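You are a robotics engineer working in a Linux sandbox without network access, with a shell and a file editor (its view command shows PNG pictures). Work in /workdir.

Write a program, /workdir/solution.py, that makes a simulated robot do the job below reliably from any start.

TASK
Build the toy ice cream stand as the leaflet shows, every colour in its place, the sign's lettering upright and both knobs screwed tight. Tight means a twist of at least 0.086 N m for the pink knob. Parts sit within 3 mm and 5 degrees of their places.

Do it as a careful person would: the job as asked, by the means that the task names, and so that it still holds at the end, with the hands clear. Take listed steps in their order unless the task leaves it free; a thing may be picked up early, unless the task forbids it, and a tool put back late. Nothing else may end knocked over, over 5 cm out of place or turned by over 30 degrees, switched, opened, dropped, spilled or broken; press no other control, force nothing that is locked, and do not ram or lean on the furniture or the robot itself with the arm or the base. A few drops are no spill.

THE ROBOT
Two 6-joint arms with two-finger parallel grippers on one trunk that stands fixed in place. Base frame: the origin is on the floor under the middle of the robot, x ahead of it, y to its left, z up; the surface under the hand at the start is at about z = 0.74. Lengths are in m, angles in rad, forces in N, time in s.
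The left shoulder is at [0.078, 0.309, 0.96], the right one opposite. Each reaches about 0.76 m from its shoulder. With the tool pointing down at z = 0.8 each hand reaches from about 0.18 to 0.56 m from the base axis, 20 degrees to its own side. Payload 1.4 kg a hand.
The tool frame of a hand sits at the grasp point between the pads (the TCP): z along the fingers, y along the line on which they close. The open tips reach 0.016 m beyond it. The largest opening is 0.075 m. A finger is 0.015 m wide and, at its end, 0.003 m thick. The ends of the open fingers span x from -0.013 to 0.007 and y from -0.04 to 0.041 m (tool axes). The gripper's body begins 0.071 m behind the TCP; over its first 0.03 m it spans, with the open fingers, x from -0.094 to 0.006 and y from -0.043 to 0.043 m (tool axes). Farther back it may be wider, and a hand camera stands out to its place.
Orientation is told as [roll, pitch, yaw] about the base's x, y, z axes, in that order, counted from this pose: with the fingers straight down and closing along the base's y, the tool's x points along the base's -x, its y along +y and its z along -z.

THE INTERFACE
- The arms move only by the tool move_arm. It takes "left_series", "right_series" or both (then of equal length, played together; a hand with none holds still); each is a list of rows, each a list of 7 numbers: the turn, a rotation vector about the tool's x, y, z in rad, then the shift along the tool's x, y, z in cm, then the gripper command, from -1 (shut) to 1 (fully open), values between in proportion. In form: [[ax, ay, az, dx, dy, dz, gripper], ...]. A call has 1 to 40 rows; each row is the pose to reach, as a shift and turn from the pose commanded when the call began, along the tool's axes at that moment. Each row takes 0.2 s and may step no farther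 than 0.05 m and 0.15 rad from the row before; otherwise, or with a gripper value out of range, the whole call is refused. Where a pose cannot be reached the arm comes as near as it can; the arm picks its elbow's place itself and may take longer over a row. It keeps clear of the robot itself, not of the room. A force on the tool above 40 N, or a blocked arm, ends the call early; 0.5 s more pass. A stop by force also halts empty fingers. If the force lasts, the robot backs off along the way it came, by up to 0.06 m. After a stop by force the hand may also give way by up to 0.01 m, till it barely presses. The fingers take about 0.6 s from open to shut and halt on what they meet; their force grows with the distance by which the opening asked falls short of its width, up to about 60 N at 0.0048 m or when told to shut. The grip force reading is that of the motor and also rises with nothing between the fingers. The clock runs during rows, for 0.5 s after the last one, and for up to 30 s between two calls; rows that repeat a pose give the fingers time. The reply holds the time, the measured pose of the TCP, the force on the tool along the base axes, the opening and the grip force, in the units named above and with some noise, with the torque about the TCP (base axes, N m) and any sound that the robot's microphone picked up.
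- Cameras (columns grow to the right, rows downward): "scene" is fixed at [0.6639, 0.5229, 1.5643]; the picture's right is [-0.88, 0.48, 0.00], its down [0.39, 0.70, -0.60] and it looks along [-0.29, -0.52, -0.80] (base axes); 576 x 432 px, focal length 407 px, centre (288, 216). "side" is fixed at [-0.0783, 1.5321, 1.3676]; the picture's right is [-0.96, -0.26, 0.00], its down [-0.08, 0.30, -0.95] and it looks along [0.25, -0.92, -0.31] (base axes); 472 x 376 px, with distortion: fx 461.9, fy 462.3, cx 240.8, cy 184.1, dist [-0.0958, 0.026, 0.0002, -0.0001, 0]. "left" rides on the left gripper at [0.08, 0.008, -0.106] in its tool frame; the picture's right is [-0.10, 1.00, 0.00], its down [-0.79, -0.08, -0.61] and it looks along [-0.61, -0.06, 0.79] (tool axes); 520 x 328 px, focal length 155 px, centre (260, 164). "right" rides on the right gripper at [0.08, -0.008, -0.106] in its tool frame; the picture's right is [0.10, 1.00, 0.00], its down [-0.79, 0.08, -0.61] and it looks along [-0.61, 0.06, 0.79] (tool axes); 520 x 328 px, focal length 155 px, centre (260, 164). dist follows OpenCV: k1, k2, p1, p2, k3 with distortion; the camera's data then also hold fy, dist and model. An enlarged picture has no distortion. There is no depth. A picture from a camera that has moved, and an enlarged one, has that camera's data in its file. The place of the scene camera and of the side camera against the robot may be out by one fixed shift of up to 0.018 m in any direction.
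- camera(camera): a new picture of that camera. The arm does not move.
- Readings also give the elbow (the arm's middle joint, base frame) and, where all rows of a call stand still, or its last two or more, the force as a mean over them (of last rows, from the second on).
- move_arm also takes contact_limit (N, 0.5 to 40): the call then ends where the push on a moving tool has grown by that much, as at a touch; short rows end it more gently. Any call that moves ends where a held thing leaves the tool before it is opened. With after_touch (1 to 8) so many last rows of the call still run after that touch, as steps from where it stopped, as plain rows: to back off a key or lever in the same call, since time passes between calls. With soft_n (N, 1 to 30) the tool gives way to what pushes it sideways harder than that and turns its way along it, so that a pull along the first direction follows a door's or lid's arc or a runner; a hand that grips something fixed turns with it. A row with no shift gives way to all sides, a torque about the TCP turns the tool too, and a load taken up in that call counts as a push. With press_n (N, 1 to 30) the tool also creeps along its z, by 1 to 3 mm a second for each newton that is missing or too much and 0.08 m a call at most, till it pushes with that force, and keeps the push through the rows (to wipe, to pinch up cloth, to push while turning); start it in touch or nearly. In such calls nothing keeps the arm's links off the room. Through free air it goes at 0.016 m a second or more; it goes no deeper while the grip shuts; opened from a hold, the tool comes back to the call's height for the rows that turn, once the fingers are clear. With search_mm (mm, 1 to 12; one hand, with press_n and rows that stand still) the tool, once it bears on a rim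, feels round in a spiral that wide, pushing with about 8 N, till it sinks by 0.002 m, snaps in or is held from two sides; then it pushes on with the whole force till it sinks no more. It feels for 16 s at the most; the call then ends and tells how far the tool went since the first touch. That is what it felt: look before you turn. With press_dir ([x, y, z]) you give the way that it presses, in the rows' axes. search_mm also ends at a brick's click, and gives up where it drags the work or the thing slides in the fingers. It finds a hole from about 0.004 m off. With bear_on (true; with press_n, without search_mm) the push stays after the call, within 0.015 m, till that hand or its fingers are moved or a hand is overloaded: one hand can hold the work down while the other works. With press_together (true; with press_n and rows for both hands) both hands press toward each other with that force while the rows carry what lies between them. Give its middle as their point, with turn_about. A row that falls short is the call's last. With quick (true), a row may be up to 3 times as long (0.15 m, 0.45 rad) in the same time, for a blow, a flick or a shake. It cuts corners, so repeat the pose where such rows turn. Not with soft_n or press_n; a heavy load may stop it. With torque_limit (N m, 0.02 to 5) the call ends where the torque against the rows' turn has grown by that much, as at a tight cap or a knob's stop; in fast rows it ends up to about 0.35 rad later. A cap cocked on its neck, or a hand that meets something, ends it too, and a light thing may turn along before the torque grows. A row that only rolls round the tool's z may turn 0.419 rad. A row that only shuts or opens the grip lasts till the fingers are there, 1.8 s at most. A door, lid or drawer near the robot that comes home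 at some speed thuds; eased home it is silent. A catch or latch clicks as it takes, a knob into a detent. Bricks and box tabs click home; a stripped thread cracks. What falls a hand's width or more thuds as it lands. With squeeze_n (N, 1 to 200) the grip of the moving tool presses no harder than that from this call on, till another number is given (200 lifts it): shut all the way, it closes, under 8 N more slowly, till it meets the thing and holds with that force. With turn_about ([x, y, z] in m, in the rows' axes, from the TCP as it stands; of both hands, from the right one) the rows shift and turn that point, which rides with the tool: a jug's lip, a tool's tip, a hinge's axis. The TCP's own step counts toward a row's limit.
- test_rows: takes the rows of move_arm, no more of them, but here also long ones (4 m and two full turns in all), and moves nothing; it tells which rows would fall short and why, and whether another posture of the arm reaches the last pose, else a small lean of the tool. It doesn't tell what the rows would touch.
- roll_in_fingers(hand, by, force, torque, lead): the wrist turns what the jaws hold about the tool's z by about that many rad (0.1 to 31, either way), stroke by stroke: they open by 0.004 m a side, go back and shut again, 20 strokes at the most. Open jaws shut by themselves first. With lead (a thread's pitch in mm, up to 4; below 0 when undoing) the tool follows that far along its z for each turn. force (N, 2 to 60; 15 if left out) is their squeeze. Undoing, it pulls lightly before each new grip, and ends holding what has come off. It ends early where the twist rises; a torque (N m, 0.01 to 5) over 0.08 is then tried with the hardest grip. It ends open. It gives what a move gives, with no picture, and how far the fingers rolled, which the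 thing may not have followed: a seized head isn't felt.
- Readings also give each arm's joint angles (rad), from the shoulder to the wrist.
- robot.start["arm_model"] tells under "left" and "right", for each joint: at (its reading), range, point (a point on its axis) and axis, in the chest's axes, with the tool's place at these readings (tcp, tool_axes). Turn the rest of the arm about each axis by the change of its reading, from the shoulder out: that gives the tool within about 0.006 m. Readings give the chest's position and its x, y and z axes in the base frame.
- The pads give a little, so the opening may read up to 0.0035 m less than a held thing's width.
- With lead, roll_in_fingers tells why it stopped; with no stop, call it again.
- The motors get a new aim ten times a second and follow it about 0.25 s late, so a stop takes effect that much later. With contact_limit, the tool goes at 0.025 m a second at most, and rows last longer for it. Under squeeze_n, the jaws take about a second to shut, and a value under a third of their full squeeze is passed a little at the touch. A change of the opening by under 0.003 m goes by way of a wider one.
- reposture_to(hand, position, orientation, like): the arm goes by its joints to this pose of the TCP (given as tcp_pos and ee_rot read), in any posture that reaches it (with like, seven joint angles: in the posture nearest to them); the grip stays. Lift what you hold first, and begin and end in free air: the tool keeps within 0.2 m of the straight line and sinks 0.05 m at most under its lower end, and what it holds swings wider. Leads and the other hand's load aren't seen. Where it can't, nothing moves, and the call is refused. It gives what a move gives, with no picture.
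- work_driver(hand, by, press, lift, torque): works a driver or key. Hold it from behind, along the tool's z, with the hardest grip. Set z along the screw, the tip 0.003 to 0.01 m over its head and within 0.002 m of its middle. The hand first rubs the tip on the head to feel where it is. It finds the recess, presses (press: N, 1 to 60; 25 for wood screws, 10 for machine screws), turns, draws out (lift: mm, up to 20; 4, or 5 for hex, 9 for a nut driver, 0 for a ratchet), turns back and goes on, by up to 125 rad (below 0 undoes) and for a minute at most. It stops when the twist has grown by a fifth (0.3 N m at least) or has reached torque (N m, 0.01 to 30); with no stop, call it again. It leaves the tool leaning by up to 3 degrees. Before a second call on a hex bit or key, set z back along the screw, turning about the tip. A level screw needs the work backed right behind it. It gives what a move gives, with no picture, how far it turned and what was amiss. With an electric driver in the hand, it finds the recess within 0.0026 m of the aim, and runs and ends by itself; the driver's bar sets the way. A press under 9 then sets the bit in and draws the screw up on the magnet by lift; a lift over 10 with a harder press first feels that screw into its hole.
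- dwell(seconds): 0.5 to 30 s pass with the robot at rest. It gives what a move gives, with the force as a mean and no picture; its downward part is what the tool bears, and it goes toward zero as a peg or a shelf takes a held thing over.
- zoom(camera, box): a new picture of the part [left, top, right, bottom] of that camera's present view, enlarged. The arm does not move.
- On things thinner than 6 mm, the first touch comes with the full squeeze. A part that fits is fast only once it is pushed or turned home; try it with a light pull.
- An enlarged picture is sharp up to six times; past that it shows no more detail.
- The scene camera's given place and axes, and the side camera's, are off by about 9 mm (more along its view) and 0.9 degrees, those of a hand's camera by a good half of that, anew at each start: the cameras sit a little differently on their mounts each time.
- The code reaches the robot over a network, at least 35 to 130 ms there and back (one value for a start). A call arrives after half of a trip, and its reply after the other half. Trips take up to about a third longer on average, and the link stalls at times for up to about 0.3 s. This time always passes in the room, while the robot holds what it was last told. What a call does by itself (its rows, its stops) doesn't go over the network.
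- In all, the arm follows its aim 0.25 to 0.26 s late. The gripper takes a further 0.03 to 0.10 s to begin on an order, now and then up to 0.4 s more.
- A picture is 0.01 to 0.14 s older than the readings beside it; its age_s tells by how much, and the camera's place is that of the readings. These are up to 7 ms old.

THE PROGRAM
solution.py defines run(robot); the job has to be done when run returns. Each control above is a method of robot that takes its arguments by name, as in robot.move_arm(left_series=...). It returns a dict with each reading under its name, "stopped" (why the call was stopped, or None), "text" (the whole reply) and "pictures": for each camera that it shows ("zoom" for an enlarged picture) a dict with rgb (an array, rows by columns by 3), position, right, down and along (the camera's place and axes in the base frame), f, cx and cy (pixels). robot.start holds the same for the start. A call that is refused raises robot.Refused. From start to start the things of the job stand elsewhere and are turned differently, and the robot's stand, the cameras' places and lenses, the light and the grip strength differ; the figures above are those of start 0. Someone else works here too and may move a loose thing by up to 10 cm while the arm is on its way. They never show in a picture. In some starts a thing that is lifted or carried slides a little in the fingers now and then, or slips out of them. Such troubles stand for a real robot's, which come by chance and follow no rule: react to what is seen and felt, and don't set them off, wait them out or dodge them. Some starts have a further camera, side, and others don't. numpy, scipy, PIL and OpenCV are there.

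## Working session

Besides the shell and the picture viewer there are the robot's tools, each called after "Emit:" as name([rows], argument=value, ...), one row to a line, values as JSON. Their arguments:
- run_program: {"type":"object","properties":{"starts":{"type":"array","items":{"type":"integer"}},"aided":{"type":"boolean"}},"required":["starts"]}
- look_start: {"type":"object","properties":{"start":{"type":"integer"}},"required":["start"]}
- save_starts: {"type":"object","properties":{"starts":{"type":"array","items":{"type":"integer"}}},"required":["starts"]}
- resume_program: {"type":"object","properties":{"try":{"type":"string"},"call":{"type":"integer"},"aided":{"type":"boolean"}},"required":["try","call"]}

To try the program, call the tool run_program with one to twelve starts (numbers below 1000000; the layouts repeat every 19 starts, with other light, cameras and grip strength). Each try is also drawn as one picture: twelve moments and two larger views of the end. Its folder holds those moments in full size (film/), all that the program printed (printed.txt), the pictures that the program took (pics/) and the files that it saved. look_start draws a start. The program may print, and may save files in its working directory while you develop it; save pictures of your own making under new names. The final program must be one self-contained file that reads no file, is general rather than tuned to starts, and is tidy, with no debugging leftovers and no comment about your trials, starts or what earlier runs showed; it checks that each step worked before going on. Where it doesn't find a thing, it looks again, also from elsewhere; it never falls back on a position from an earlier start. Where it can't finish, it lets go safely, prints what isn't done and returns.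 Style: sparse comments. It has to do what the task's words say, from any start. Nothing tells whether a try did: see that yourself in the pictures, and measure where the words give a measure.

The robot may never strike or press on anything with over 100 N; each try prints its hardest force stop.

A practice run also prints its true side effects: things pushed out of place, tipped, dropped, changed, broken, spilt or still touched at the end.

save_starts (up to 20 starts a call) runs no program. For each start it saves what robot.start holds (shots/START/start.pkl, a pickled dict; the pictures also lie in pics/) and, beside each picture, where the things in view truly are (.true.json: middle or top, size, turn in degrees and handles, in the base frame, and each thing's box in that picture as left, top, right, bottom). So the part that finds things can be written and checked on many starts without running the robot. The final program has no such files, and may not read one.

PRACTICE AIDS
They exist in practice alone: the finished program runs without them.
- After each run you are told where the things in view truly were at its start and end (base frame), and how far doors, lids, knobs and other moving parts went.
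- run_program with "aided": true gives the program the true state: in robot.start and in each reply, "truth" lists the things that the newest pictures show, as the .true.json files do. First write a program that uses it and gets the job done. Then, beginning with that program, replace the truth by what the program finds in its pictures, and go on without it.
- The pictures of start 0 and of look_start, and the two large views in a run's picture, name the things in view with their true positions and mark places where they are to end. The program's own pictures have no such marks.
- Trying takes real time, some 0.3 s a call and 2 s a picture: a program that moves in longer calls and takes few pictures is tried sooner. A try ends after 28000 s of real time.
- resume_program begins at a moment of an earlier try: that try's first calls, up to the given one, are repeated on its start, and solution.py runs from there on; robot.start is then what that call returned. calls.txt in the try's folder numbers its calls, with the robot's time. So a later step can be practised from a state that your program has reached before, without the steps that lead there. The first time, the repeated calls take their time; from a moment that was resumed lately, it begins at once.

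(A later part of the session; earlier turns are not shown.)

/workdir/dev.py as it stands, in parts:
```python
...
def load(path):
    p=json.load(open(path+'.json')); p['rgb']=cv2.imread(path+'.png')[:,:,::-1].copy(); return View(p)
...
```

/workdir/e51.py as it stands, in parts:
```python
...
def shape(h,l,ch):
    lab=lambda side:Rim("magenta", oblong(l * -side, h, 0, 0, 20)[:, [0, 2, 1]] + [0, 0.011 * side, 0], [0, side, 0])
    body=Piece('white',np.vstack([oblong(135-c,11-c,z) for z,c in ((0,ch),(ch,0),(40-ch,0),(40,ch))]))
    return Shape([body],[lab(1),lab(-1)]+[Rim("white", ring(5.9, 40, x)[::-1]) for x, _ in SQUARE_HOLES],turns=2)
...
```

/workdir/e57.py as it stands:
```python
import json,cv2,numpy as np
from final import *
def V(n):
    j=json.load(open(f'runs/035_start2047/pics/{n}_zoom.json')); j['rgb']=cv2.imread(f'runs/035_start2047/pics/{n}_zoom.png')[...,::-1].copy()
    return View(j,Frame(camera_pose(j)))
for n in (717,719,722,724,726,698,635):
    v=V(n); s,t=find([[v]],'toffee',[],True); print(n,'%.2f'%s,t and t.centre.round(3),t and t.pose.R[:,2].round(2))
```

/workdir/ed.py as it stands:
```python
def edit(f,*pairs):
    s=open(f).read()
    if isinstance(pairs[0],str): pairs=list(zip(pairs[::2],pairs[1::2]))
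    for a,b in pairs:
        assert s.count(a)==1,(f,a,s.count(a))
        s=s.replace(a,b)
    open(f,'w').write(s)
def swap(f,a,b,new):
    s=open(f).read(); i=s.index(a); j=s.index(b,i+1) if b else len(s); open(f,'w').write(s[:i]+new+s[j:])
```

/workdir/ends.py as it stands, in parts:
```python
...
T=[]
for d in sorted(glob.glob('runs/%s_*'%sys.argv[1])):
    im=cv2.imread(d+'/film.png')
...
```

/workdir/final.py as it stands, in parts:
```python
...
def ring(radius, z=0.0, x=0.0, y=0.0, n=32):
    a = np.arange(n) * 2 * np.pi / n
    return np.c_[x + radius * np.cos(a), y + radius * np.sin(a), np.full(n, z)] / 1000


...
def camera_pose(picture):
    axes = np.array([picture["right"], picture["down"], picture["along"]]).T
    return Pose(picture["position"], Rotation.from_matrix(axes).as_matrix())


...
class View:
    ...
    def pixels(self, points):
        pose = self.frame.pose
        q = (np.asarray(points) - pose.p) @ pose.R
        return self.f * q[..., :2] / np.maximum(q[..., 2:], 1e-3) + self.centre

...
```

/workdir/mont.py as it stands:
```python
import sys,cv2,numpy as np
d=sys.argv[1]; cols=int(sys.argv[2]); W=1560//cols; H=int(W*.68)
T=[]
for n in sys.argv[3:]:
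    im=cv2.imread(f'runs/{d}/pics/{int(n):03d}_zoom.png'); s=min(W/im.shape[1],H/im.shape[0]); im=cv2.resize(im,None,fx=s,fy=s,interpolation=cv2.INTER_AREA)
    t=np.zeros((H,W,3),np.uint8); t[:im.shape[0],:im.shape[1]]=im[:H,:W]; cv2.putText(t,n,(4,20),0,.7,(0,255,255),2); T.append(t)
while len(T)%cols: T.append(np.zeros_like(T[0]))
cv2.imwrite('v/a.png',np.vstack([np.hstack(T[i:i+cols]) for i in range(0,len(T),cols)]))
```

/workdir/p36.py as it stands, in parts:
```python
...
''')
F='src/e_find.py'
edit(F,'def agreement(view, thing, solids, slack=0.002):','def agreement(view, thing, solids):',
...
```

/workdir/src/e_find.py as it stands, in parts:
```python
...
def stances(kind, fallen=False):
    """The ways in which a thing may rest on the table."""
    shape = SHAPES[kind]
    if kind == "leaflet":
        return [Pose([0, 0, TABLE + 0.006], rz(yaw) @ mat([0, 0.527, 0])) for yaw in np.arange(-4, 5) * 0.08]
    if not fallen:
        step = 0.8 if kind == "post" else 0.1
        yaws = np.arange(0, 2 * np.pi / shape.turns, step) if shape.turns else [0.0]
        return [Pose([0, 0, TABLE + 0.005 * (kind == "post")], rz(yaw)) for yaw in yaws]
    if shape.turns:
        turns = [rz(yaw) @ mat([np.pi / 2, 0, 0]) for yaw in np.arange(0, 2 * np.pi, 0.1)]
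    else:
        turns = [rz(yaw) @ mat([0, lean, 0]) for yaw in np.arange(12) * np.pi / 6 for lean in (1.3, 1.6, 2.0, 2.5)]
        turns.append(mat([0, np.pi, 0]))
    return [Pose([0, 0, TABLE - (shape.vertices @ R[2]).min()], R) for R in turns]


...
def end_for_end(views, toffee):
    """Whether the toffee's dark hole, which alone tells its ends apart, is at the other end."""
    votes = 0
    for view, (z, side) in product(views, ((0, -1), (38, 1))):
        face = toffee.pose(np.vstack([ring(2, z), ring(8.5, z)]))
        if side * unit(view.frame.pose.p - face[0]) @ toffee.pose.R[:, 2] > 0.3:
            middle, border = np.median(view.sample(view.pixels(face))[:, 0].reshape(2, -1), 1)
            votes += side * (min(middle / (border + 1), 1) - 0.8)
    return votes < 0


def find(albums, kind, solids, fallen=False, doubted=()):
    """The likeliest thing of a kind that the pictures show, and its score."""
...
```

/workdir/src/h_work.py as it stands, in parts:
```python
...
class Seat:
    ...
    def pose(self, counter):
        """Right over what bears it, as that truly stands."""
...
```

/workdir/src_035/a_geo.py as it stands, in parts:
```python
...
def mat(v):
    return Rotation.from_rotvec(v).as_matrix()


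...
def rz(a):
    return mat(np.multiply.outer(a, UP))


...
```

```bash
cd /workdir; cat >> e57.py <<'E'
T=[]
for n in (719,722,724):
    v=V(n); s,t=find([[v]],'toffee',[],True); im=cv2.imread(f'runs/035_start2047/pics/{n}_zoom.png'); c=v.pixels(t.centre).astype(int)
    im=cv2.resize(im,None,fx=3,fy=3,interpolation=cv2.INTER_CUBIC)
    for z,col in((0,(255,0,0)),(38,(0,255,0))):
        for p in v.pixels(t.pose(np.vstack([ring(2,z),ring(8.5,z)]))): cv2.circle(im,tuple(np.int32(p*3+1)),1,col,-1)
    T.append(im[3*c[1]-180:3*c[1]+180,3*c[0]-180:3*c[0]+180])
cv2.imwrite('v/a.png',np.hstack(T))
E
python3 e57.py >/dev/null
```

```text
(no output)
```

View /workdir/v/a.png

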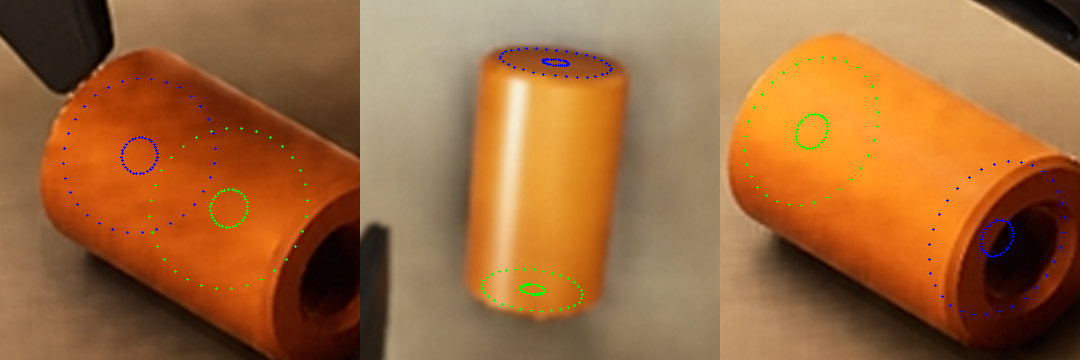

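```bash
cd /workdir; cat > p37.py <<'E'
from ed import *
F='src/e_find.py'
edit(F,'''        turns = [rz(yaw) @ mat([0, lean, 0]) for yaw in np.arange(12) * np.pi / 6 for lean in (1.3, 1.6, 2.0, 2.5)]
''','''        leans = [np.pi / 2] if kind == "toffee" else [1.3, 1.6, 2.0, 2.5]
        turns = [rz(yaw) @ mat([0, lean, 0]) for yaw in np.arange(12) * np.pi / 6 for lean in leans]
''','toffee.pose.R[:, 2] > 0.3:','toffee.pose.R[:, 2] > 0.2:')
E
PYTHONPATH=. python3 p37.py; bash final.sh; python3 e57.py; cat src/a_geo.py | sed -n 60,144p; for f in $(grep -l "no free way" runs/03[0-3]*/dbg.txt); do echo $f; grep -v " firm" $f | grep -B2 "no free way" | cut -c1-160 | head -8; done
```

```text
undefined set()
unused global _
unused attr set()
2111 lines
717 0.68 [ 0.359 -0.246  0.749] [-0.85  0.53  0.02]
719 0.56 [ 0.368 -0.255  0.75 ] [-0.86  0.51 -0.01]
722 0.50 [ 0.36  -0.25   0.751] [-0.83  0.56  0.01]
724 0.41 [ 0.37  -0.26   0.754] [-0.85  0.52 -0.03]
726 0.63 [ 0.36  -0.25   0.752] [-0.83  0.56  0.01]
698 0.16 [ 0.541 -0.282  0.751] [-0.49  0.87  0.05]
635 0.38 [ 0.465 -0.226  0.749] [ 0.22 -0.97 -0.11]

def swing(a, b):
    """The least turn that takes the unit vector a to b."""
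    c = np.cross(a, b)
    return mat(unit(c) * np.arctan2(norm(c), a @ b))


def spread(*sd):
    return np.diag(np.square(sd))


class Pose:
    """A place and its axes, or an array of them."""

    def __init__(self, p, R=None):
        self.p = np.array(p, float)
        self.R = np.eye(3) if R is None else R

    def __call__(self, points):
        p = self.p[..., None, :] if np.ndim(points) > 1 else self.p
        return np.asarray(points) @ np.swapaxes(self.R, -1, -2) + p

    def __mul__(self, other):
        return Pose((self.R @ other.p[..., None])[..., 0] + self.p, self.R @ other.R)

    def __getitem__(self, k):
        return Pose(self.p[k], self.R[k])

    def inv(self):
        back = np.swapaxes(self.R, -1, -2)
        return Pose(-(back @ self.p[..., None])[..., 0], back)

    def shifted(self, d):
        return Pose(self.p + d, self.R)

    def raised(self, dz):
        return self.shifted(dz * UP)

    def twisted(self, x, about=None):
        """Shifted by x[:3] and turned by x[3:] round a point."""
        about = self.p if about is None else about
        turn = mat(x[3:])
        return Pose(about + turn @ (self.p - about) + x[:3], turn @ self.R)

    def minus(self, other):
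        return np.r_[self.p - other.p, vec(self.R @ other.R.T)]

    @property
    def yaw(self):
        return heading(self.R[..., 0])

    @property
    def lean(self):
        return np.arccos(np.clip(self.R[..., 2, 2], -1, 1))


def stack(poses):
    return Pose([p.p for p in poses], np.array([p.R for p in poses]))


def between(poses, step, turn):
    """The poses with more put in, so that no step is longer than this."""
    way = [poses[0]]
    for a, b in zip(poses, poses[1:]):
        d = b.minus(a)
        n = int(np.ceil(max(norm(d[:3]) / step, norm(d[3:]) / turn, 1e-6)))
        way += [a.twisted(d * k / n) for k in range(1, n + 1)]
    return way


class Frame:
    """An uncertain pose that may ride on another. Its covariance is told in its own axes."""

    def __init__(self, local, cov=None, parent=None):
        self.local, self.cov, self.parent = local, cov, parent

    @property
    def pose(self):
        return self.parent.pose * self.local if self.parent else self.local

    def line(self):
        return [self] + (self.parent.line() if self.parent else [])

    def put(self, pose, cov, parent=None):
        self.local, self.cov, self.parent = parent.pose.inv() * pose if parent else pose, cov, parent
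runs/031_start2049/dbg.txt
[336 409]   at grasp [ 0.3  1.7  1.3  5.7  3.  -0.6]
[337 411]   width 0.0436 0.043
[338 412] TROUBLE no free way for the left arm
[339 443] TROUBLE no free way for the left arm
[340 474] TROUBLE no free way for the left arm
[341 506] TROUBLE no free way for the left arm
[342 537] TROUBLE no free way for the left arm
[343 568] TROUBLE no free way for the left arm
runs/032_start2027/dbg.txt
[596 1005]   at grasp [-1.6  1.6  1.   0.5 -1.7  8.4]
[597 1006]   width 0.0215 0.022
[598 1008] TROUBLE no free way for the right arm
[599 1039] TROUBLE no free way for the right arm
[600 1070] TROUBLE no free way for the right arm
[601 1101] TROUBLE no free way for the right arm
--
[707 1283]   at grasp [ 1.   0.  -0.4 -2.5  1.4  1. ]
runs/033_start2035/dbg.txt
[630 1220] choose knob right 2.2 tilt 5 grip [ 0. -0. 13.] lean 0.00 RELAY [ 0.3 -0.3  0.7]
[630 1220] travel left 0.018 [array([0.404, 0.189, 1.06 ]), array([0.24, 0.42, 1.  ])]
[631 1248] TROUBLE no free way for the right arm
```

```bash
cd /workdir; cp final.py solution.py; cp final.py final_036.py; cp -r src src_036; df -h . | tail -1
```

```text
/dev/vda        252G  8.2G   73G  11% /
```

Emit:
run_program(starts=[2094,2104,2098,2090,2091,2095,2097,2101,2103,2105])

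```text
start 2094: the program ran to its end; ended at 1161 s after 889 calls; force stops 0; side effects: none; picture: runs/036_start2094/film.png
truly, at the start (base frame, m): toy ice cream counter middle [0.476, 0.015, 0.758], turned -6.0 degrees; toy cone middle [0.572, 0.156, 0.773], turned 50.0 degrees; pink toy scoop middle [0.338, -0.186, 0.762], turned 2.0 degrees; brown toy scoop middle [0.479, -0.181, 0.762], turned -79.0 degrees; toy cream swirl middle [0.478, 0.314, 0.757], turned 72.0 degrees; toy cone middle [0.505, -0.269, 0.773], turned 165.0 degrees; yellow toy scoop middle [0.381, 0.144, 0.762], turned 2.0 degrees; green toy scoop middle [0.288, 0.217, 0.762], turned 11.0 degrees; toy cherry middle [0.406, -0.401, 0.754], turned -104.0 degrees; toy cone middle [0.249, 0.309, 0.773], turned 57.0 degrees; blue toy scoop middle [0.313, -0.384, 0.762], turned 0.0 degrees; purple toy scoop middle [0.59, 0.334, 0.762], turned 18.0 degrees; toy toffee stick middle [0.473, -0.103, 0.759], turned 178.0 degrees; green post middle [0.632, -0.124, 0.851], turned -125.0 degrees; green post middle [0.6, -0.17, 0.851], turned -125.0 degrees; ice cream sign middle [0.288, -0.097, 0.76], turned -90.0 degrees
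truly, at the end (base frame, m): toy ice cream counter middle [0.476, 0.015, 0.758], turned -6.0 degrees; toy cone middle [0.473, -0.013, 0.791], turned 25.0 degrees; pink toy scoop middle [0.403, -0.006, 0.836], turned 26.0 degrees; brown toy scoop middle [0.403, -0.006, 0.87], turned -56.0 degrees; toy cream swirl middle [0.403, -0.006, 0.899], turned 29.0 degrees; toy cone middle [0.403, -0.006, 0.791], turned -160.0 degrees; yellow toy scoop middle [0.472, -0.014, 0.836], turned -14.0 degrees; green toy scoop middle [0.473, -0.014, 0.87], turned -19.0 degrees; toy cherry middle [0.472, -0.014, 0.895], turned -57.0 degrees; toy cone middle [0.542, -0.02, 0.791], turned -63.0 degrees; blue toy scoop middle [0.543, -0.021, 0.836], turned 69.0 degrees; purple toy scoop middle [0.543, -0.021, 0.87], turned -13.0 degrees; toy toffee stick middle [0.543, -0.021, 0.901], turned -164.0 degrees; green post middle [0.597, 0.047, 0.864], turned 173.0 degrees; green post middle [0.363, 0.072, 0.864], turned -97.0 degrees; ice cream sign middle [0.48, 0.06, 0.938], turned -6.0 degrees
Trouble: the green is not where it was
Trouble: no way to set the post as it is held
The stand is built and both knobs are tight.

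start 2104: the program ran to its end; ended at 1098 s after 920 calls; force stops 0; side effects: none; picture: runs/036_start2104/film.png
truly, at the start (base frame, m): toy ice cream counter middle [0.466, -0.033, 0.758], turned -104.0 degrees; toy cone middle [0.61, 0.1, 0.773], turned -94.0 degrees; pink toy scoop middle [0.34, -0.387, 0.762], turned -155.0 degrees; brown toy scoop middle [0.428, -0.314, 0.762], turned -102.0 degrees; toy cream swirl middle [0.495, 0.254, 0.757], turned -172.0 degrees; toy cone middle [0.339, -0.25, 0.773], turned 156.0 degrees; yellow toy scoop middle [0.663, 0.231, 0.762], turned -109.0 degrees; green toy scoop middle [0.418, 0.366, 0.762], turned 80.0 degrees; toy cherry middle [0.606, -0.164, 0.754], turned -106.0 degrees; toy cone middle [0.391, 0.232, 0.773], turned -99.0 degrees; blue toy scoop middle [0.623, -0.413, 0.762], turned 48.0 degrees; purple toy scoop middle [0.286, 0.115, 0.762], turned -95.0 degrees; toy toffee stick middle [0.453, -0.235, 0.759], turned 108.0 degrees; green post middle [0.534, -0.246, 0.851], turned -105.0 degrees; green post middle [0.519, -0.3, 0.851], turned -105.0 degrees; ice cream sign middle [0.335, -0.03, 0.76], turned -90.0 degrees
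truly, at the end (base frame, m): toy ice cream counter middle [0.466, -0.033, 0.758], turned -104.0 degrees; toy cone middle [0.421, -0.094, 0.791], turned -135.0 degrees; pink toy scoop middle [0.456, 0.042, 0.836], turned -102.0 degrees; brown toy scoop middle [0.456, 0.042, 0.87], turned -63.0 degrees; toy cream swirl middle [0.456, 0.042, 0.899], turned -130.0 degrees; toy cone middle [0.456, 0.042, 0.791], turned -173.0 degrees; yellow toy scoop middle [0.439, -0.027, 0.836], turned -122.0 degrees; green toy scoop middle [0.439, -0.027, 0.87], turned 14.0 degrees; toy cherry middle [0.44, -0.027, 0.895], turned -83.0 degrees; toy cone middle [0.439, -0.027, 0.791], turned -128.0 degrees; blue toy scoop middle [0.422, -0.094, 0.836], turned 94.0 degrees; purple toy scoop middle [0.422, -0.094, 0.87], turned 177.0 degrees; toy toffee stick middle [0.422, -0.094, 0.901], turned 154.0 degrees; green post middle [0.481, -0.158, 0.864], turned -106.0 degrees; green post middle [0.538, 0.071, 0.864], turned -15.0 degrees; ice cream sign middle [0.509, -0.044, 0.938], turned -104.0 degrees
Trouble: the swirl is not where it was
The stand is built and both knobs are tight.

start 2098: the program ran to its end; ended at 1051 s after 786 calls; force stops 0; side effects: none; picture: runs/036_start2098/film.png
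truly, at the start (base frame, m): toy ice cream counter middle [0.439, -0.044, 0.758], turned -88.0 degrees; toy cone middle [0.571, 0.092, 0.773], turned -32.0 degrees; pink toy scoop middle [0.362, -0.458, 0.762], turned 70.0 degrees; brown toy scoop middle [0.237, -0.187, 0.762], turned -83.0 degrees; toy cream swirl middle [0.424, 0.144, 0.757], turned -14.0 degrees; toy cone middle [0.386, -0.308, 0.773], turned 50.0 degrees; yellow toy scoop middle [0.579, -0.023, 0.762], turned -95.0 degrees; green toy scoop middle [0.248, 0.203, 0.762], turned -83.0 degrees; toy cherry middle [0.315, -0.269, 0.754], turned -102.0 degrees; toy cone middle [0.484, 0.227, 0.773], turned 44.0 degrees; blue toy scoop middle [0.601, -0.104, 0.762], turned -99.0 degrees; purple toy scoop middle [0.318, 0.324, 0.762], turned 90.0 degrees; toy toffee stick middle [0.58, -0.395, 0.759], turned -51.0 degrees; green post middle [0.562, -0.273, 0.851], turned -110.0 degrees; green post middle [0.543, -0.326, 0.851], turned -110.0 degrees; ice cream sign middle [0.327, -0.033, 0.76], turned -90.0 degrees
truly, at the end (base frame, m): toy ice cream counter middle [0.439, -0.044, 0.758], turned -88.0 degrees; toy cone middle [0.409, 0.025, 0.791], turned -47.0 degrees; pink toy scoop middle [0.409, 0.025, 0.836], turned 138.0 degrees; brown toy scoop middle [0.409, 0.025, 0.87], turned -120.0 degrees; toy cream swirl middle [0.409, 0.025, 0.899], turned -27.0 degrees; toy cone middle [0.411, -0.044, 0.791], turned 94.0 degrees; yellow toy scoop middle [0.411, -0.044, 0.836], turned -93.0 degrees; green toy scoop middle [0.412, -0.044, 0.87], turned -126.0 degrees; toy cherry middle [0.411, -0.044, 0.895], turned -77.0 degrees; toy cone middle [0.414, -0.115, 0.791], turned 0.0 degrees; blue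 toy scoop middle [0.414, -0.115, 0.836], turned -96.0 degrees; purple toy scoop middle [0.414, -0.115, 0.87], turned 9.0 degrees; toy toffee stick middle [0.414, -0.115, 0.901], turned -44.0 degrees; green post middle [0.48, 0.076, 0.864], turned -90.0 degrees; green post middle [0.489, -0.161, 0.864], turned -89.0 degrees; ice cream sign middle [0.485, -0.043, 0.938], turned -88.0 degrees
The stand is built and both knobs are tight.

start 2090: the program ran to its end; ended at 1128 s after 816 calls; force stops 0; side effects: none; picture: runs/036_start2090/film.png
truly, at the start (base frame, m): toy ice cream counter middle [0.353, 0.009, 0.758], turned -86.0 degrees; toy cone middle [0.565, 0.172, 0.773], turned -76.0 degrees; pink toy scoop middle [0.288, -0.204, 0.762], turned 14.0 degrees; brown toy scoop middle [0.222, -0.373, 0.762], turned -62.0 degrees; toy cream swirl middle [0.476, 0.13, 0.757], turned -176.0 degrees; toy cone middle [0.411, -0.338, 0.773], turned 139.0 degrees; yellow toy scoop middle [0.438, 0.341, 0.762], turned -159.0 degrees; green toy scoop middle [0.345, 0.197, 0.762], turned -71.0 degrees; toy cherry middle [0.248, -0.278, 0.754], turned 32.0 degrees; toy cone middle [0.308, 0.278, 0.773], turned 123.0 degrees; blue toy scoop middle [0.572, 0.074, 0.762], turned -83.0 degrees; purple toy scoop middle [0.311, 0.394, 0.762], turned 85.0 degrees; toy toffee stick middle [0.307, -0.324, 0.759], turned 110.0 degrees; green post middle [0.515, -0.089, 0.851], turned -121.0 degrees; green post middle [0.486, -0.137, 0.851], turned -121.0 degrees; ice cream sign middle [0.197, 0.015, 0.76], turned -96.0 degrees
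truly, at the end (base frame, m): toy ice cream counter middle [0.353, 0.009, 0.758], turned -86.0 degrees; toy cone middle [0.321, 0.076, 0.791], turned -101.0 degrees; pink toy scoop middle [0.321, 0.076, 0.836], turned 39.0 degrees; brown toy scoop middle [0.322, 0.076, 0.87], turned 122.0 degrees; toy cream swirl middle [0.322, 0.076, 0.899], turned 166.0 degrees; toy cone middle [0.325, 0.007, 0.791], turned -167.0 degrees; yellow toy scoop middle [0.325, 0.007, 0.836], turned 143.0 degrees; green toy scoop middle [0.326, 0.006, 0.87], turned -76.0 degrees; toy cherry middle [0.326, 0.006, 0.895], turned 14.0 degrees; toy cone middle [0.33, -0.063, 0.791], turned 108.0 degrees; blue toy scoop middle [0.33, -0.063, 0.836], turned -110.0 degrees; purple toy scoop middle [0.331, -0.064, 0.87], turned -9.0 degrees; toy toffee stick middle [0.331, -0.063, 0.901], turned -165.0 degrees; green post middle [0.406, -0.106, 0.864], turned -178.0 degrees; green post middle [0.39, 0.13, 0.864], turned -88.0 degrees; ice cream sign middle [0.398, 0.011, 0.938], turned -86.0 degrees
The stand is built and both knobs are tight.

start 2091: the program ran to its end; ended at 1077 s after 816 calls; force stops 0; side effects: none; picture: runs/036_start2091/film.png
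truly, at the start (base frame, m): toy ice cream counter middle [0.449, -0.05, 0.758], turned -91.0 degrees; toy cone middle [0.368, 0.177, 0.773], turned -147.0 degrees; pink toy scoop middle [0.438, -0.396, 0.762], turned 90.0 degrees; brown toy scoop middle [0.365, -0.284, 0.762], turned 63.0 degrees; toy cream swirl middle [0.594, -0.024, 0.757], turned 119.0 degrees; toy cone middle [0.654, -0.051, 0.773], turned -95.0 degrees; yellow toy scoop middle [0.581, 0.153, 0.762], turned -110.0 degrees; green toy scoop middle [0.333, 0.098, 0.762], turned 87.0 degrees; toy cherry middle [0.462, -0.338, 0.754], turned -76.0 degrees; toy cone middle [0.543, 0.336, 0.773], turned -52.0 degrees; blue toy scoop middle [0.457, -0.267, 0.762], turned 171.0 degrees; purple toy scoop middle [0.458, 0.222, 0.762], turned 151.0 degrees; toy toffee stick middle [0.282, -0.283, 0.759], turned 73.0 degrees; green post middle [0.577, -0.213, 0.851], turned -98.0 degrees; green post middle [0.57, -0.268, 0.851], turned -98.0 degrees; ice cream sign middle [0.3, -0.077, 0.76], turned -85.0 degrees
truly, at the end (base frame, m): toy ice cream counter middle [0.449, -0.05, 0.758], turned -90.0 degrees; toy cone middle [0.421, -0.05, 0.791], turned -169.0 degrees; pink toy scoop middle [0.421, 0.021, 0.836], turned 149.0 degrees; brown toy scoop middle [0.421, 0.021, 0.87], turned 108.0 degrees; toy cream swirl middle [0.421, 0.021, 0.899], turned 134.0 degrees; toy cone middle [0.421, -0.12, 0.791], turned -84.0 degrees; yellow toy scoop middle [0.421, -0.05, 0.836], turned -151.0 degrees; green toy scoop middle [0.421, -0.051, 0.87], turned 77.0 degrees; toy cherry middle [0.422, -0.051, 0.895], turned -32.0 degrees; toy cone middle [0.421, 0.02, 0.791], turned -98.0 degrees; blue toy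 scoop middle [0.421, -0.12, 0.836], turned -152.0 degrees; purple toy scoop middle [0.421, -0.12, 0.87], turned 106.0 degrees; toy toffee stick middle [0.421, -0.12, 0.901], turned 52.0 degrees; green post middle [0.492, -0.169, 0.864], turned -93.0 degrees; green post middle [0.494, 0.068, 0.864], turned -92.0 degrees; ice cream sign middle [0.493, -0.05, 0.938], turned -90.0 degrees
The stand is built and both knobs are tight.

start 2095: the program ran to its end; ended at 984 s after 1278 calls; force stops 0; side effects: none; picture: runs/036_start2095/film.png
truly, at the start (base frame, m): toy ice cream counter middle [0.47, -0.08, 0.758], turned -90.0 degrees; toy cone middle [0.669, 0.031, 0.773], turned 11.0 degrees; pink toy scoop middle [0.419, -0.291, 0.762], turned -42.0 degrees; brown toy scoop middle [0.438, -0.385, 0.762], turned 11.0 degrees; toy cream swirl middle [0.672, -0.082, 0.757], turned 86.0 degrees; toy cone middle [0.544, -0.474, 0.773], turned -135.0 degrees; yellow toy scoop middle [0.364, 0.113, 0.762], turned -177.0 degrees; green toy scoop middle [0.647, 0.112, 0.762], turned 107.0 degrees; toy cherry middle [0.326, -0.3, 0.754], turned 174.0 degrees; toy cone middle [0.511, 0.197, 0.773], turned 140.0 degrees; blue toy scoop middle [0.378, -0.462, 0.762], turned -56.0 degrees; purple toy scoop middle [0.349, 0.294, 0.762], turned -134.0 degrees; toy toffee stick middle [0.621, -0.048, 0.759], turned 106.0 degrees; green post middle [0.549, -0.265, 0.851], turned -75.0 degrees; green post middle [0.564, -0.319, 0.851], turned -75.0 degrees; ice cream sign middle [0.348, -0.064, 0.76], turned -88.0 degrees
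truly, at the end (base frame, m): toy ice cream counter middle [0.47, -0.08, 0.758], turned -90.0 degrees; toy cone middle [0.442, -0.15, 0.791], turned 33.0 degrees; pink toy scoop middle [0.442, -0.01, 0.836], turned -10.0 degrees; brown toy scoop middle [0.442, -0.01, 0.87], turned 64.0 degrees; toy cream swirl middle [0.443, -0.01, 0.899], turned 73.0 degrees; toy cone middle [0.442, -0.01, 0.791], turned -84.0 degrees; yellow toy scoop middle [0.442, -0.081, 0.836], turned 167.0 degrees; green toy scoop middle [0.442, -0.081, 0.87], turned 68.0 degrees; toy cherry middle [0.442, -0.081, 0.895], turned -157.0 degrees; toy cone middle [0.442, -0.08, 0.791], turned 102.0 degrees; blue toy scoop middle [0.442, -0.151, 0.836], turned -10.0 degrees; purple toy scoop middle [0.443, -0.151, 0.87], turned 134.0 degrees; toy toffee stick middle [0.443, -0.151, 0.901], turned 98.0 degrees; green post middle [0.492, 0.033, 0.882], turned -59.0 degrees; green post middle [0.516, -0.203, 0.864], turned -90.0 degrees; ice cream sign middle [0.507, -0.091, 0.947], turned -85.0 degrees
Trouble: the knob does not sit right
Trouble: the place of the knob is not where it was
Trouble: the post was not found
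Trouble: the post was not found
Trouble: the post was not found
Trouble: the post was not found
Trouble: the post was not found
Trouble: the post was not found
Trouble: the post was not found
Trouble: the post was not found
Not done: post, knob, knob.

start 2097: the program ran to its end; ended at 1049 s after 724 calls; force stops 0; side effects: none; picture: runs/036_start2097/film.png
truly, at the start (base frame, m): toy ice cream counter middle [0.411, -0.085, 0.758], turned -95.0 degrees; toy cone middle [0.284, 0.148, 0.773], turned -29.0 degrees; pink toy scoop middle [0.354, -0.462, 0.762], turned 80.0 degrees; brown toy scoop middle [0.439, -0.461, 0.762], turned -94.0 degrees; toy cream swirl middle [0.572, 0.09, 0.757], turned 120.0 degrees; toy cone middle [0.624, -0.094, 0.773], turned 30.0 degrees; yellow toy scoop middle [0.475, 0.147, 0.762], turned 15.0 degrees; green toy scoop middle [0.385, 0.15, 0.762], turned -56.0 degrees; toy cherry middle [0.265, -0.296, 0.754], turned -7.0 degrees; toy cone middle [0.256, 0.281, 0.773], turned 35.0 degrees; blue toy scoop middle [0.45, -0.298, 0.762], turned -16.0 degrees; purple toy scoop middle [0.353, 0.265, 0.762], turned 145.0 degrees; toy toffee stick middle [0.351, -0.323, 0.759], turned 168.0 degrees; green post middle [0.583, -0.231, 0.851], turned -63.0 degrees; green post middle [0.609, -0.281, 0.851], turned -63.0 degrees; ice cream sign middle [0.255, -0.101, 0.76], turned -92.0 degrees
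truly, at the end (base frame, m): toy ice cream counter middle [0.411, -0.085, 0.758], turned -95.0 degrees; toy cone middle [0.389, -0.012, 0.791], turned -51.0 degrees; pink toy scoop middle [0.389, -0.012, 0.836], turned 148.0 degrees; brown toy scoop middle [0.389, -0.012, 0.87], turned -32.0 degrees; toy cream swirl middle [0.389, -0.011, 0.899], turned 100.0 degrees; toy cone middle [0.377, -0.152, 0.791], turned 39.0 degrees; yellow toy scoop middle [0.383, -0.083, 0.836], turned -14.0 degrees; green toy scoop middle [0.383, -0.083, 0.87], turned -90.0 degrees; toy cherry middle [0.383, -0.083, 0.895], turned -35.0 degrees; toy cone middle [0.383, -0.083, 0.791], turned 65.0 degrees; blue toy scoop middle [0.377, -0.152, 0.836], turned 25.0 degrees; purple toy scoop middle [0.378, -0.152, 0.87], turned 85.0 degrees; toy toffee stick middle [0.378, -0.152, 0.901], turned -158.0 degrees; green post middle [0.466, 0.029, 0.864], turned -95.0 degrees; green post middle [0.445, -0.207, 0.864], turned -96.0 degrees; ice cream sign middle [0.456, -0.089, 0.938], turned -95.0 degrees
The stand is built and both knobs are tight.

start 2101: the program ran to its end; ended at 1108 s after 814 calls; force stops 0; side effects: none; picture: runs/036_start2101/film.png
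truly, at the start (base frame, m): toy ice cream counter middle [0.489, -0.017, 0.758], turned 56.0 degrees; toy cone middle [0.412, 0.278, 0.773], turned -88.0 degrees; pink toy scoop middle [0.329, -0.387, 0.762], turned 159.0 degrees; brown toy scoop middle [0.247, -0.328, 0.762], turned 144.0 degrees; toy cream swirl middle [0.344, 0.196, 0.757], turned 51.0 degrees; toy cone middle [0.348, -0.25, 0.773], turned -130.0 degrees; yellow toy scoop middle [0.308, 0.311, 0.762], turned 36.0 degrees; green toy scoop middle [0.269, 0.113, 0.762], turned -124.0 degrees; toy cherry middle [0.432, -0.233, 0.754], turned 57.0 degrees; toy cone middle [0.55, 0.194, 0.773], turned -68.0 degrees; blue toy scoop middle [0.605, -0.299, 0.762], turned 158.0 degrees; purple toy scoop middle [0.499, 0.287, 0.762], turned -103.0 degrees; toy toffee stick middle [0.526, -0.408, 0.759], turned -30.0 degrees; green post middle [0.509, -0.267, 0.851], turned -93.0 degrees; green post middle [0.507, -0.323, 0.851], turned -93.0 degrees; ice cream sign middle [0.254, -0.1, 0.76], turned -100.0 degrees
truly, at the end (base frame, m): toy ice cream counter middle [0.489, -0.017, 0.758], turned 56.0 degrees; toy cone middle [0.552, 0.025, 0.791], turned -107.0 degrees; pink toy scoop middle [0.474, -0.091, 0.836], turned -158.0 degrees; brown toy scoop middle [0.474, -0.09, 0.87], turned -108.0 degrees; toy cream swirl middle [0.474, -0.09, 0.899], turned 22.0 degrees; toy cone middle [0.473, -0.091, 0.791], turned -110.0 degrees; yellow toy scoop middle [0.513, -0.033, 0.836], turned -80.0 degrees; green toy scoop middle [0.514, -0.033, 0.87], turned -153.0 degrees; toy cherry middle [0.514, -0.033, 0.895], turned 77.0 degrees; toy cone middle [0.513, -0.033, 0.791], turned -84.0 degrees;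 blue toy scoop middle [0.552, 0.024, 0.836], turned 133.0 degrees; purple toy scoop middle [0.553, 0.024, 0.87], turned -130.0 degrees; toy toffee stick middle [0.553, 0.024, 0.901], turned 18.0 degrees; green post middle [0.386, -0.09, 0.864], turned -35.0 degrees; green post middle [0.518, 0.105, 0.864], turned -36.0 degrees; ice cream sign middle [0.451, 0.008, 0.938], turned -124.0 degrees
Trouble: the yellow is not where it was
The stand is built and both knobs are tight.

start 2103: the program ran to its end; ended at 1145 s after 857 calls; force stops 0; side effects: none; picture: runs/036_start2103/film.png
truly, at the start (base frame, m): toy ice cream counter middle [0.444, 0.004, 0.758], turned 10.0 degrees; toy cone middle [0.271, 0.403, 0.773], turned -2.0 degrees; pink toy scoop middle [0.231, -0.228, 0.762], turned -102.0 degrees; brown toy scoop middle [0.345, -0.361, 0.762], turned 107.0 degrees; toy cream swirl middle [0.515, 0.164, 0.757], turned 146.0 degrees; toy cone middle [0.35, -0.286, 0.773], turned 35.0 degrees; yellow toy scoop middle [0.303, 0.175, 0.762], turned -60.0 degrees; green toy scoop middle [0.239, 0.327, 0.762], turned -148.0 degrees; toy cherry middle [0.41, -0.285, 0.754], turned 90.0 degrees; toy cone middle [0.439, 0.149, 0.773], turned 173.0 degrees; blue toy scoop middle [0.509, -0.372, 0.762], turned 133.0 degrees; purple toy scoop middle [0.514, 0.333, 0.762], turned -16.0 degrees; toy toffee stick middle [0.328, -0.206, 0.759], turned -153.0 degrees; green post middle [0.458, -0.143, 0.851], turned -121.0 degrees; green post middle [0.429, -0.191, 0.851], turned -121.0 degrees; ice cream sign middle [0.198, 0.052, 0.76], turned -93.0 degrees
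truly, at the end (base frame, m): toy ice cream counter middle [0.444, 0.004, 0.758], turned 10.0 degrees; toy cone middle [0.517, -0.012, 0.791], turned -91.0 degrees; pink toy scoop middle [0.379, -0.035, 0.836], turned -31.0 degrees; brown toy scoop middle [0.379, -0.034, 0.87], turned 162.0 degrees; toy cream swirl middle [0.378, -0.035, 0.899], turned 112.0 degrees; toy cone middle [0.379, -0.035, 0.791], turned 72.0 degrees; yellow toy scoop middle [0.449, -0.023, 0.836], turned -95.0 degrees; green toy scoop middle [0.449, -0.024, 0.87], turned 94.0 degrees; toy cherry middle [0.448, -0.024, 0.895], turned 121.0 degrees; toy cone middle [0.448, -0.024, 0.791], turned 151.0 degrees; blue toy scoop middle [0.517, -0.011, 0.836], turned -166.0 degrees; purple toy scoop middle [0.516, -0.011, 0.87], turned -43.0 degrees; toy toffee stick middle [0.516, -0.011, 0.901], turned -143.0 degrees; green post middle [0.552, 0.069, 0.864], turned -82.0 degrees; green post middle [0.32, 0.029, 0.864], turned -172.0 degrees; ice cream sign middle [0.436, 0.049, 0.938], turned 10.0 degrees
Trouble: the blue is not where it was
The stand is built and both knobs are tight.

start 2105: the program ran to its end; ended at 1018 s after 787 calls; force stops 0; side effects: none; picture: runs/036_start2105/film.png
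truly, at the start (base frame, m): toy ice cream counter middle [0.405, -0.105, 0.758], turned -98.0 degrees; toy cone middle [0.544, 0.295, 0.773], turned 9.0 degrees; pink toy scoop middle [0.294, -0.477, 0.762], turned -11.0 degrees; brown toy scoop middle [0.466, -0.476, 0.762], turned -61.0 degrees; toy cream swirl middle [0.473, 0.239, 0.757], turned 136.0 degrees; toy cone middle [0.609, -0.205, 0.773], turned -35.0 degrees; yellow toy scoop middle [0.32, 0.25, 0.762], turned -146.0 degrees; green toy scoop middle [0.29, 0.165, 0.762], turned 26.0 degrees; toy cherry middle [0.539, -0.189, 0.754], turned 91.0 degrees; toy cone middle [0.65, 0.088, 0.773], turned 55.0 degrees; blue toy scoop middle [0.365, -0.342, 0.762], turned -2.0 degrees; purple toy scoop middle [0.403, 0.224, 0.762], turned 158.0 degrees; toy toffee stick middle [0.587, -0.049, 0.759], turned 84.0 degrees; green post middle [0.551, -0.311, 0.851], turned -86.0 degrees; green post middle [0.554, -0.367, 0.851], turned -86.0 degrees; ice cream sign middle [0.256, -0.092, 0.76], turned -90.0 degrees
truly, at the end (base frame, m): toy ice cream counter middle [0.405, -0.105, 0.758], turned -98.0 degrees; toy cone middle [0.387, -0.032, 0.791], turned -37.0 degrees; pink toy scoop middle [0.388, -0.031, 0.836], turned 79.0 degrees; brown toy scoop middle [0.388, -0.031, 0.87], turned -1.0 degrees; toy cream swirl middle [0.388, -0.031, 0.899], turned 99.0 degrees; toy cone middle [0.377, -0.1, 0.791], turned -15.0 degrees; yellow toy scoop middle [0.377, -0.1, 0.836], turned 177.0 degrees; green toy scoop middle [0.378, -0.1, 0.87], turned -10.0 degrees; toy cherry middle [0.378, -0.1, 0.895], turned 108.0 degrees; toy cone middle [0.367, -0.17, 0.791], turned 9.0 degrees; blue toy scoop middle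 [0.367, -0.17, 0.836], turned 28.0 degrees; purple toy scoop middle [0.366, -0.17, 0.87], turned 104.0 degrees; toy toffee stick middle [0.366, -0.17, 0.901], turned 83.0 degrees; green post middle [0.466, 0.005, 0.864], turned 80.0 degrees; green post middle [0.432, -0.229, 0.864], turned -99.0 degrees; ice cream sign middle [0.45, -0.111, 0.938], turned -98.0 degrees
The stand is built and both knobs are tight.
```

```bash
cd /workdir; ls runs/036_start2095/film | tr '\n' ' '; cat > ends2.py <<'E'
import sys,glob,cv2,json,numpy as np
T=[]
for d in sorted(glob.glob('runs/%s_*'%sys.argv[1])):
    f=sorted(x for x in glob.glob(d+'/film/*.png'))
    j=json.load(open(d+'/pics/000_scene.json')); q=np.array([j['right'],j['down'],j['along']])@(np.array([0.45,-0.03,0.86])-j['position'])
    im=[cv2.imread(x) for x in f if cv2.imread(x).shape[:2]==cv2.imread(d+'/pics/000_scene.png').shape[:2]][11]
    u=j['f']*q[:2]/q[2]+[j['cx'],j['cy']]; h=j['f']*0.23/q[2]; s=195/h
    t=cv2.warpAffine(im,np.array([[s,0,195-s*u[0]],[0,s,195-s*u[1]]]),(390,390),flags=cv2.INTER_CUBIC); cv2.putText(t,d[-4:],(5,380),0,.8,(0,255,255),2); T.append(t)
while len(T)%4: T.append(np.zeros_like(T[0]))
cv2.imwrite('v/a.png',np.vstack([np.hstack(T[i:i+4]) for i in range(0,len(T),4)]))
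E
python3 ends2.py 036; python3 - <<'E'
import json,glob,numpy as np
L=sorted(glob.glob('runs/036_start2095/pics/*_zoom.json'),key=lambda f:int(f.split('/')[-1].split('_')[0]))
last=None
for f in L:
    n=int(f.split('/')[-1].split('_')[0]); j=json.load(open(f)); p=tuple(np.round(j['position'],2))
    if 400<n<720 and p!=last: print(n,*p,end=' | ')
    last=p
E
```

```text
00_0s.png 01_23s.png 02_89s.png 03_124s.png 04_165s.png 05_236s.png 06_297s.png 07_423s.png 08_542s.png 09_674s.png 10_931s.png 11_984s.png 401 0.67 -0.83 1.88 | 402 -0.53 1.19 1.57 | 404 0.51 -0.12 0.83 | 409 0.32 -0.21 0.97 | 411 0.67 -0.83 1.88 | 412 -0.53 1.19 1.57 | 415 0.32 -0.21 0.96 | 416 0.67 -0.83 1.88 | 417 -0.53 1.19 1.57 | 422 0.32 -0.21 0.98 | 423 0.67 -0.83 1.88 | 424 -0.53 1.19 1.57 | 426 0.39 -0.3 0.95 | 427 0.67 -0.83 1.88 | 429 0.41 -0.3 0.93 | 434 0.38 0.03 0.97 | 436 0.67 -0.83 1.88 | 437 -0.53 1.19 1.57 | 439 0.39 0.03 0.96 | 440 0.67 -0.83 1.88 | 441 -0.53 1.19 1.57 | 447 0.36 0.04 0.96 | 448 0.67 -0.83 1.88 | 449 -0.53 1.19 1.57 | 451 0.41 -0.35 0.98 | 452 0.67 -0.83 1.88 | 454 0.43 -0.36 0.96 | 459 0.39 -0.2 0.99 | 461 0.67 -0.83 1.88 | 462 -0.53 1.19 1.57 | 464 0.39 -0.2 0.97 | 465 0.67 -0.83 1.88 | 466 -0.53 1.19 1.57 | 471 0.39 -0.2 0.97 | 472 0.67 -0.83 1.88 | 473 -0.53 1.19 1.57 | 477 0.39 -0.2 0.97 | 478 0.67 -0.83 1.88 | 479 -0.53 1.19 1.57 | 483 0.39 -0.2 0.97 | 484 0.67 -0.83 1.88 | 485 -0.53 1.19 1.57 | 490 0.36 -0.19 0.97 | 491 0.67 -0.83 1.88 | 492 -0.53 1.19 1.57 | 496 0.34 0.1 0.82 | 497 0.67 -0.83 1.88 | 499 0.34 0.09 0.79 | 504 0.51 0.08 1.02 | 506 0.67 -0.83 1.88 | 508 0.51 0.08 1.0 | 509 0.67 -0.83 1.88 | 516 0.52 0.08 1.0 | 517 0.67 -0.83 1.88 | 518 -0.53 1.19 1.57 | 521 0.31 0.22 0.85 | 522 0.67 -0.83 1.88 | 523 -0.53 1.19 1.57 | 525 0.31 0.22 0.82 | 530 0.4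 0.1 1.06 | 532 0.67 -0.83 1.88 | 533 -0.53 1.19 1.57 | 535 0.4 0.1 1.03 | 536 0.67 -0.83 1.88 | 537 -0.53 1.19 1.57 | 539 0.4 0.1 1.02 | 540 0.67 -0.83 1.88 | 541 -0.53 1.19 1.57 | 543 0.4 0.1 1.02 | 544 0.67 -0.83 1.88 | 545 -0.53 1.19 1.57 | 547 0.41 0.1 1.02 | 548 0.67 -0.83 1.88 | 549 -0.53 1.19 1.57 | 555 0.41 0.1 1.03 | 556 0.67 -0.83 1.88 | 557 -0.53 1.19 1.57 | 560 0.4 0.1 1.03 | 561 0.67 -0.83 1.88 | 562 -0.53 1.19 1.57 | 564 0.4 0.1 1.02 | 565 0.67 -0.83 1.88 | 566 -0.53 1.19 1.57 | 569 0.4 0.1 1.02 | 570 0.67 -0.83 1.88 | 571 -0.53 1.19 1.57 | 573 0.4 0.1 1.01 | 574 0.67 -0.83 1.88 | 575 -0.53 1.19 1.57 | 580 0.4 0.1 1.02 | 581 0.67 -0.83 1.88 | 582 -0.53 1.19 1.57 | 585 0.39 0.1 1.02 | 586 0.67 -0.83 1.88 | 587 -0.53 1.19 1.57 | 589 0.4 0.1 1.01 | 590 0.67 -0.83 1.88 | 591 -0.53 1.19 1.57 | 594 0.39 0.1 1.06 | 595 0.67 -0.83 1.88 | 596 -0.53 1.19 1.57 | 598 0.67 -0.83 1.88 | 614 -0.53 1.19 1.57 | 627 0.44 0.15 1.07 | 628 0.67 -0.83 1.88 | 629 -0.53 1.19 1.57 | 631 0.45 0.15 1.03 | 637 0.39 0.1 1.04 | 639 0.67 -0.83 1.88 | 640 -0.53 1.19 1.57 | 643 0.39 0.1 1.03 | 645 0.67 -0.83 1.88 | 646 -0.53 1.19 1.57 | 648 0.4 0.1 1.03 | 649 0.67 -0.83 1.88 | 650 -0.53 1.19 1.57 | 652 0.41 0.1 1.02 | 653 0.67 -0.83 1.88 | 654 -0.53 1.19 1.57 | 656 0.4 0.1 1.01 | 657 0.67 -0.83 1.88 | 658 -0.53 1.19 1.57 | 660 0.4 0.1 1.01 | 661 0.67 -0.83 1.88 | 662 -0.53 1.19 1.57 | 672 0.39 0.1 1.04 | 673 0.67 -0.83 1.88 | 674 -0.53 1.19 1.57 | 677 0.4 0.1 1.01 | 678 0.67 -0.83 1.88 | 679 -0.53 1.19 1.57 | 683 0.28 0.25 0.79 | 685 0.67 -0.83 1.88 | 686 -0.53 1.19 1.57 | 688 0.29 0.24 0.78 | 689 0.67 -0.83 1.88 | 690 -0.53 1.19 1.57 | 694 0.29 0.24 0.81 | 695 0.67 -0.83 1.88 | 696 -0.53 1.19 1.57 | 698 0.67 -0.83 1.88 | 714 -0.53 1.19 1.57 | Traceback (most recent call last):
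  File "/workdir/ends2.py", line 6, in <module>
    im=[cv2.imread(x) for x in f if cv2.imread(x).shape[:2]==cv2.imread(d+'/pics/000_scene.png').shape[:2]][11]
       ~~~~~~~~~~~~~~~~~~~~~~~~~~~~~~~~~~~~~~~~~~~~~~~~~~~~~~~~~~~~~~~~~~~~~~~~~~~~~~~~~~~~~~~~~~~~~~~~~~~~^^^^
IndexError: list index out of range
```

View /workdir/v/a.png

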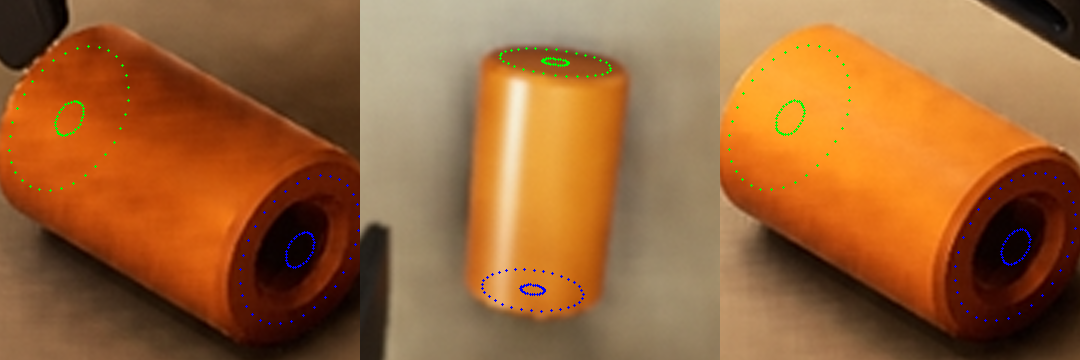

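```bash
cd /workdir; python3 -c "
import cv2;print(cv2.imread('runs/036_start2095/film/11_984s.png').shape, cv2.imread('runs/036_start2095/pics/000_scene.png').shape)"; cat > ends2.py <<'E'
import sys,glob,cv2,json,numpy as np
T=[]
for d in sorted(glob.glob('runs/%s_*'%sys.argv[1])):
    im=cv2.imread(sorted(glob.glob(d+'/film/*.png'))[-1]); k=im.shape[0]/cv2.imread(d+'/pics/000_scene.png').shape[0]
    j=json.load(open(d+'/pics/000_scene.json')); q=np.array([j['right'],j['down'],j['along']])@(np.array([0.45,-0.03,0.86])-j['position'])
    u=k*(j['f']*q[:2]/q[2]+[j['cx'],j['cy']]); h=k*j['f']*0.23/q[2]; s=195/h
    t=cv2.warpAffine(im,np.array([[s,0,195-s*u[0]],[0,s,195-s*u[1]]]),(390,390),flags=cv2.INTER_CUBIC); cv2.putText(t,d[-4:],(5,380),0,.8,(0,255,255),2); T.append(t)
while len(T)%4: T.append(np.zeros_like(T[0]))
cv2.imwrite('v/b.png',np.vstack([np.hstack(T[i:i+4]) for i in range(0,len(T),4)]))
E
python3 ends2.py 036; python3 mont.py 036_start2095 5 535 539 543 547 555 560 564 569 573 580 585 586 589 590 591 594 595 596 627 631
```

```text
(400, 640, 3) (432, 576, 3)
```

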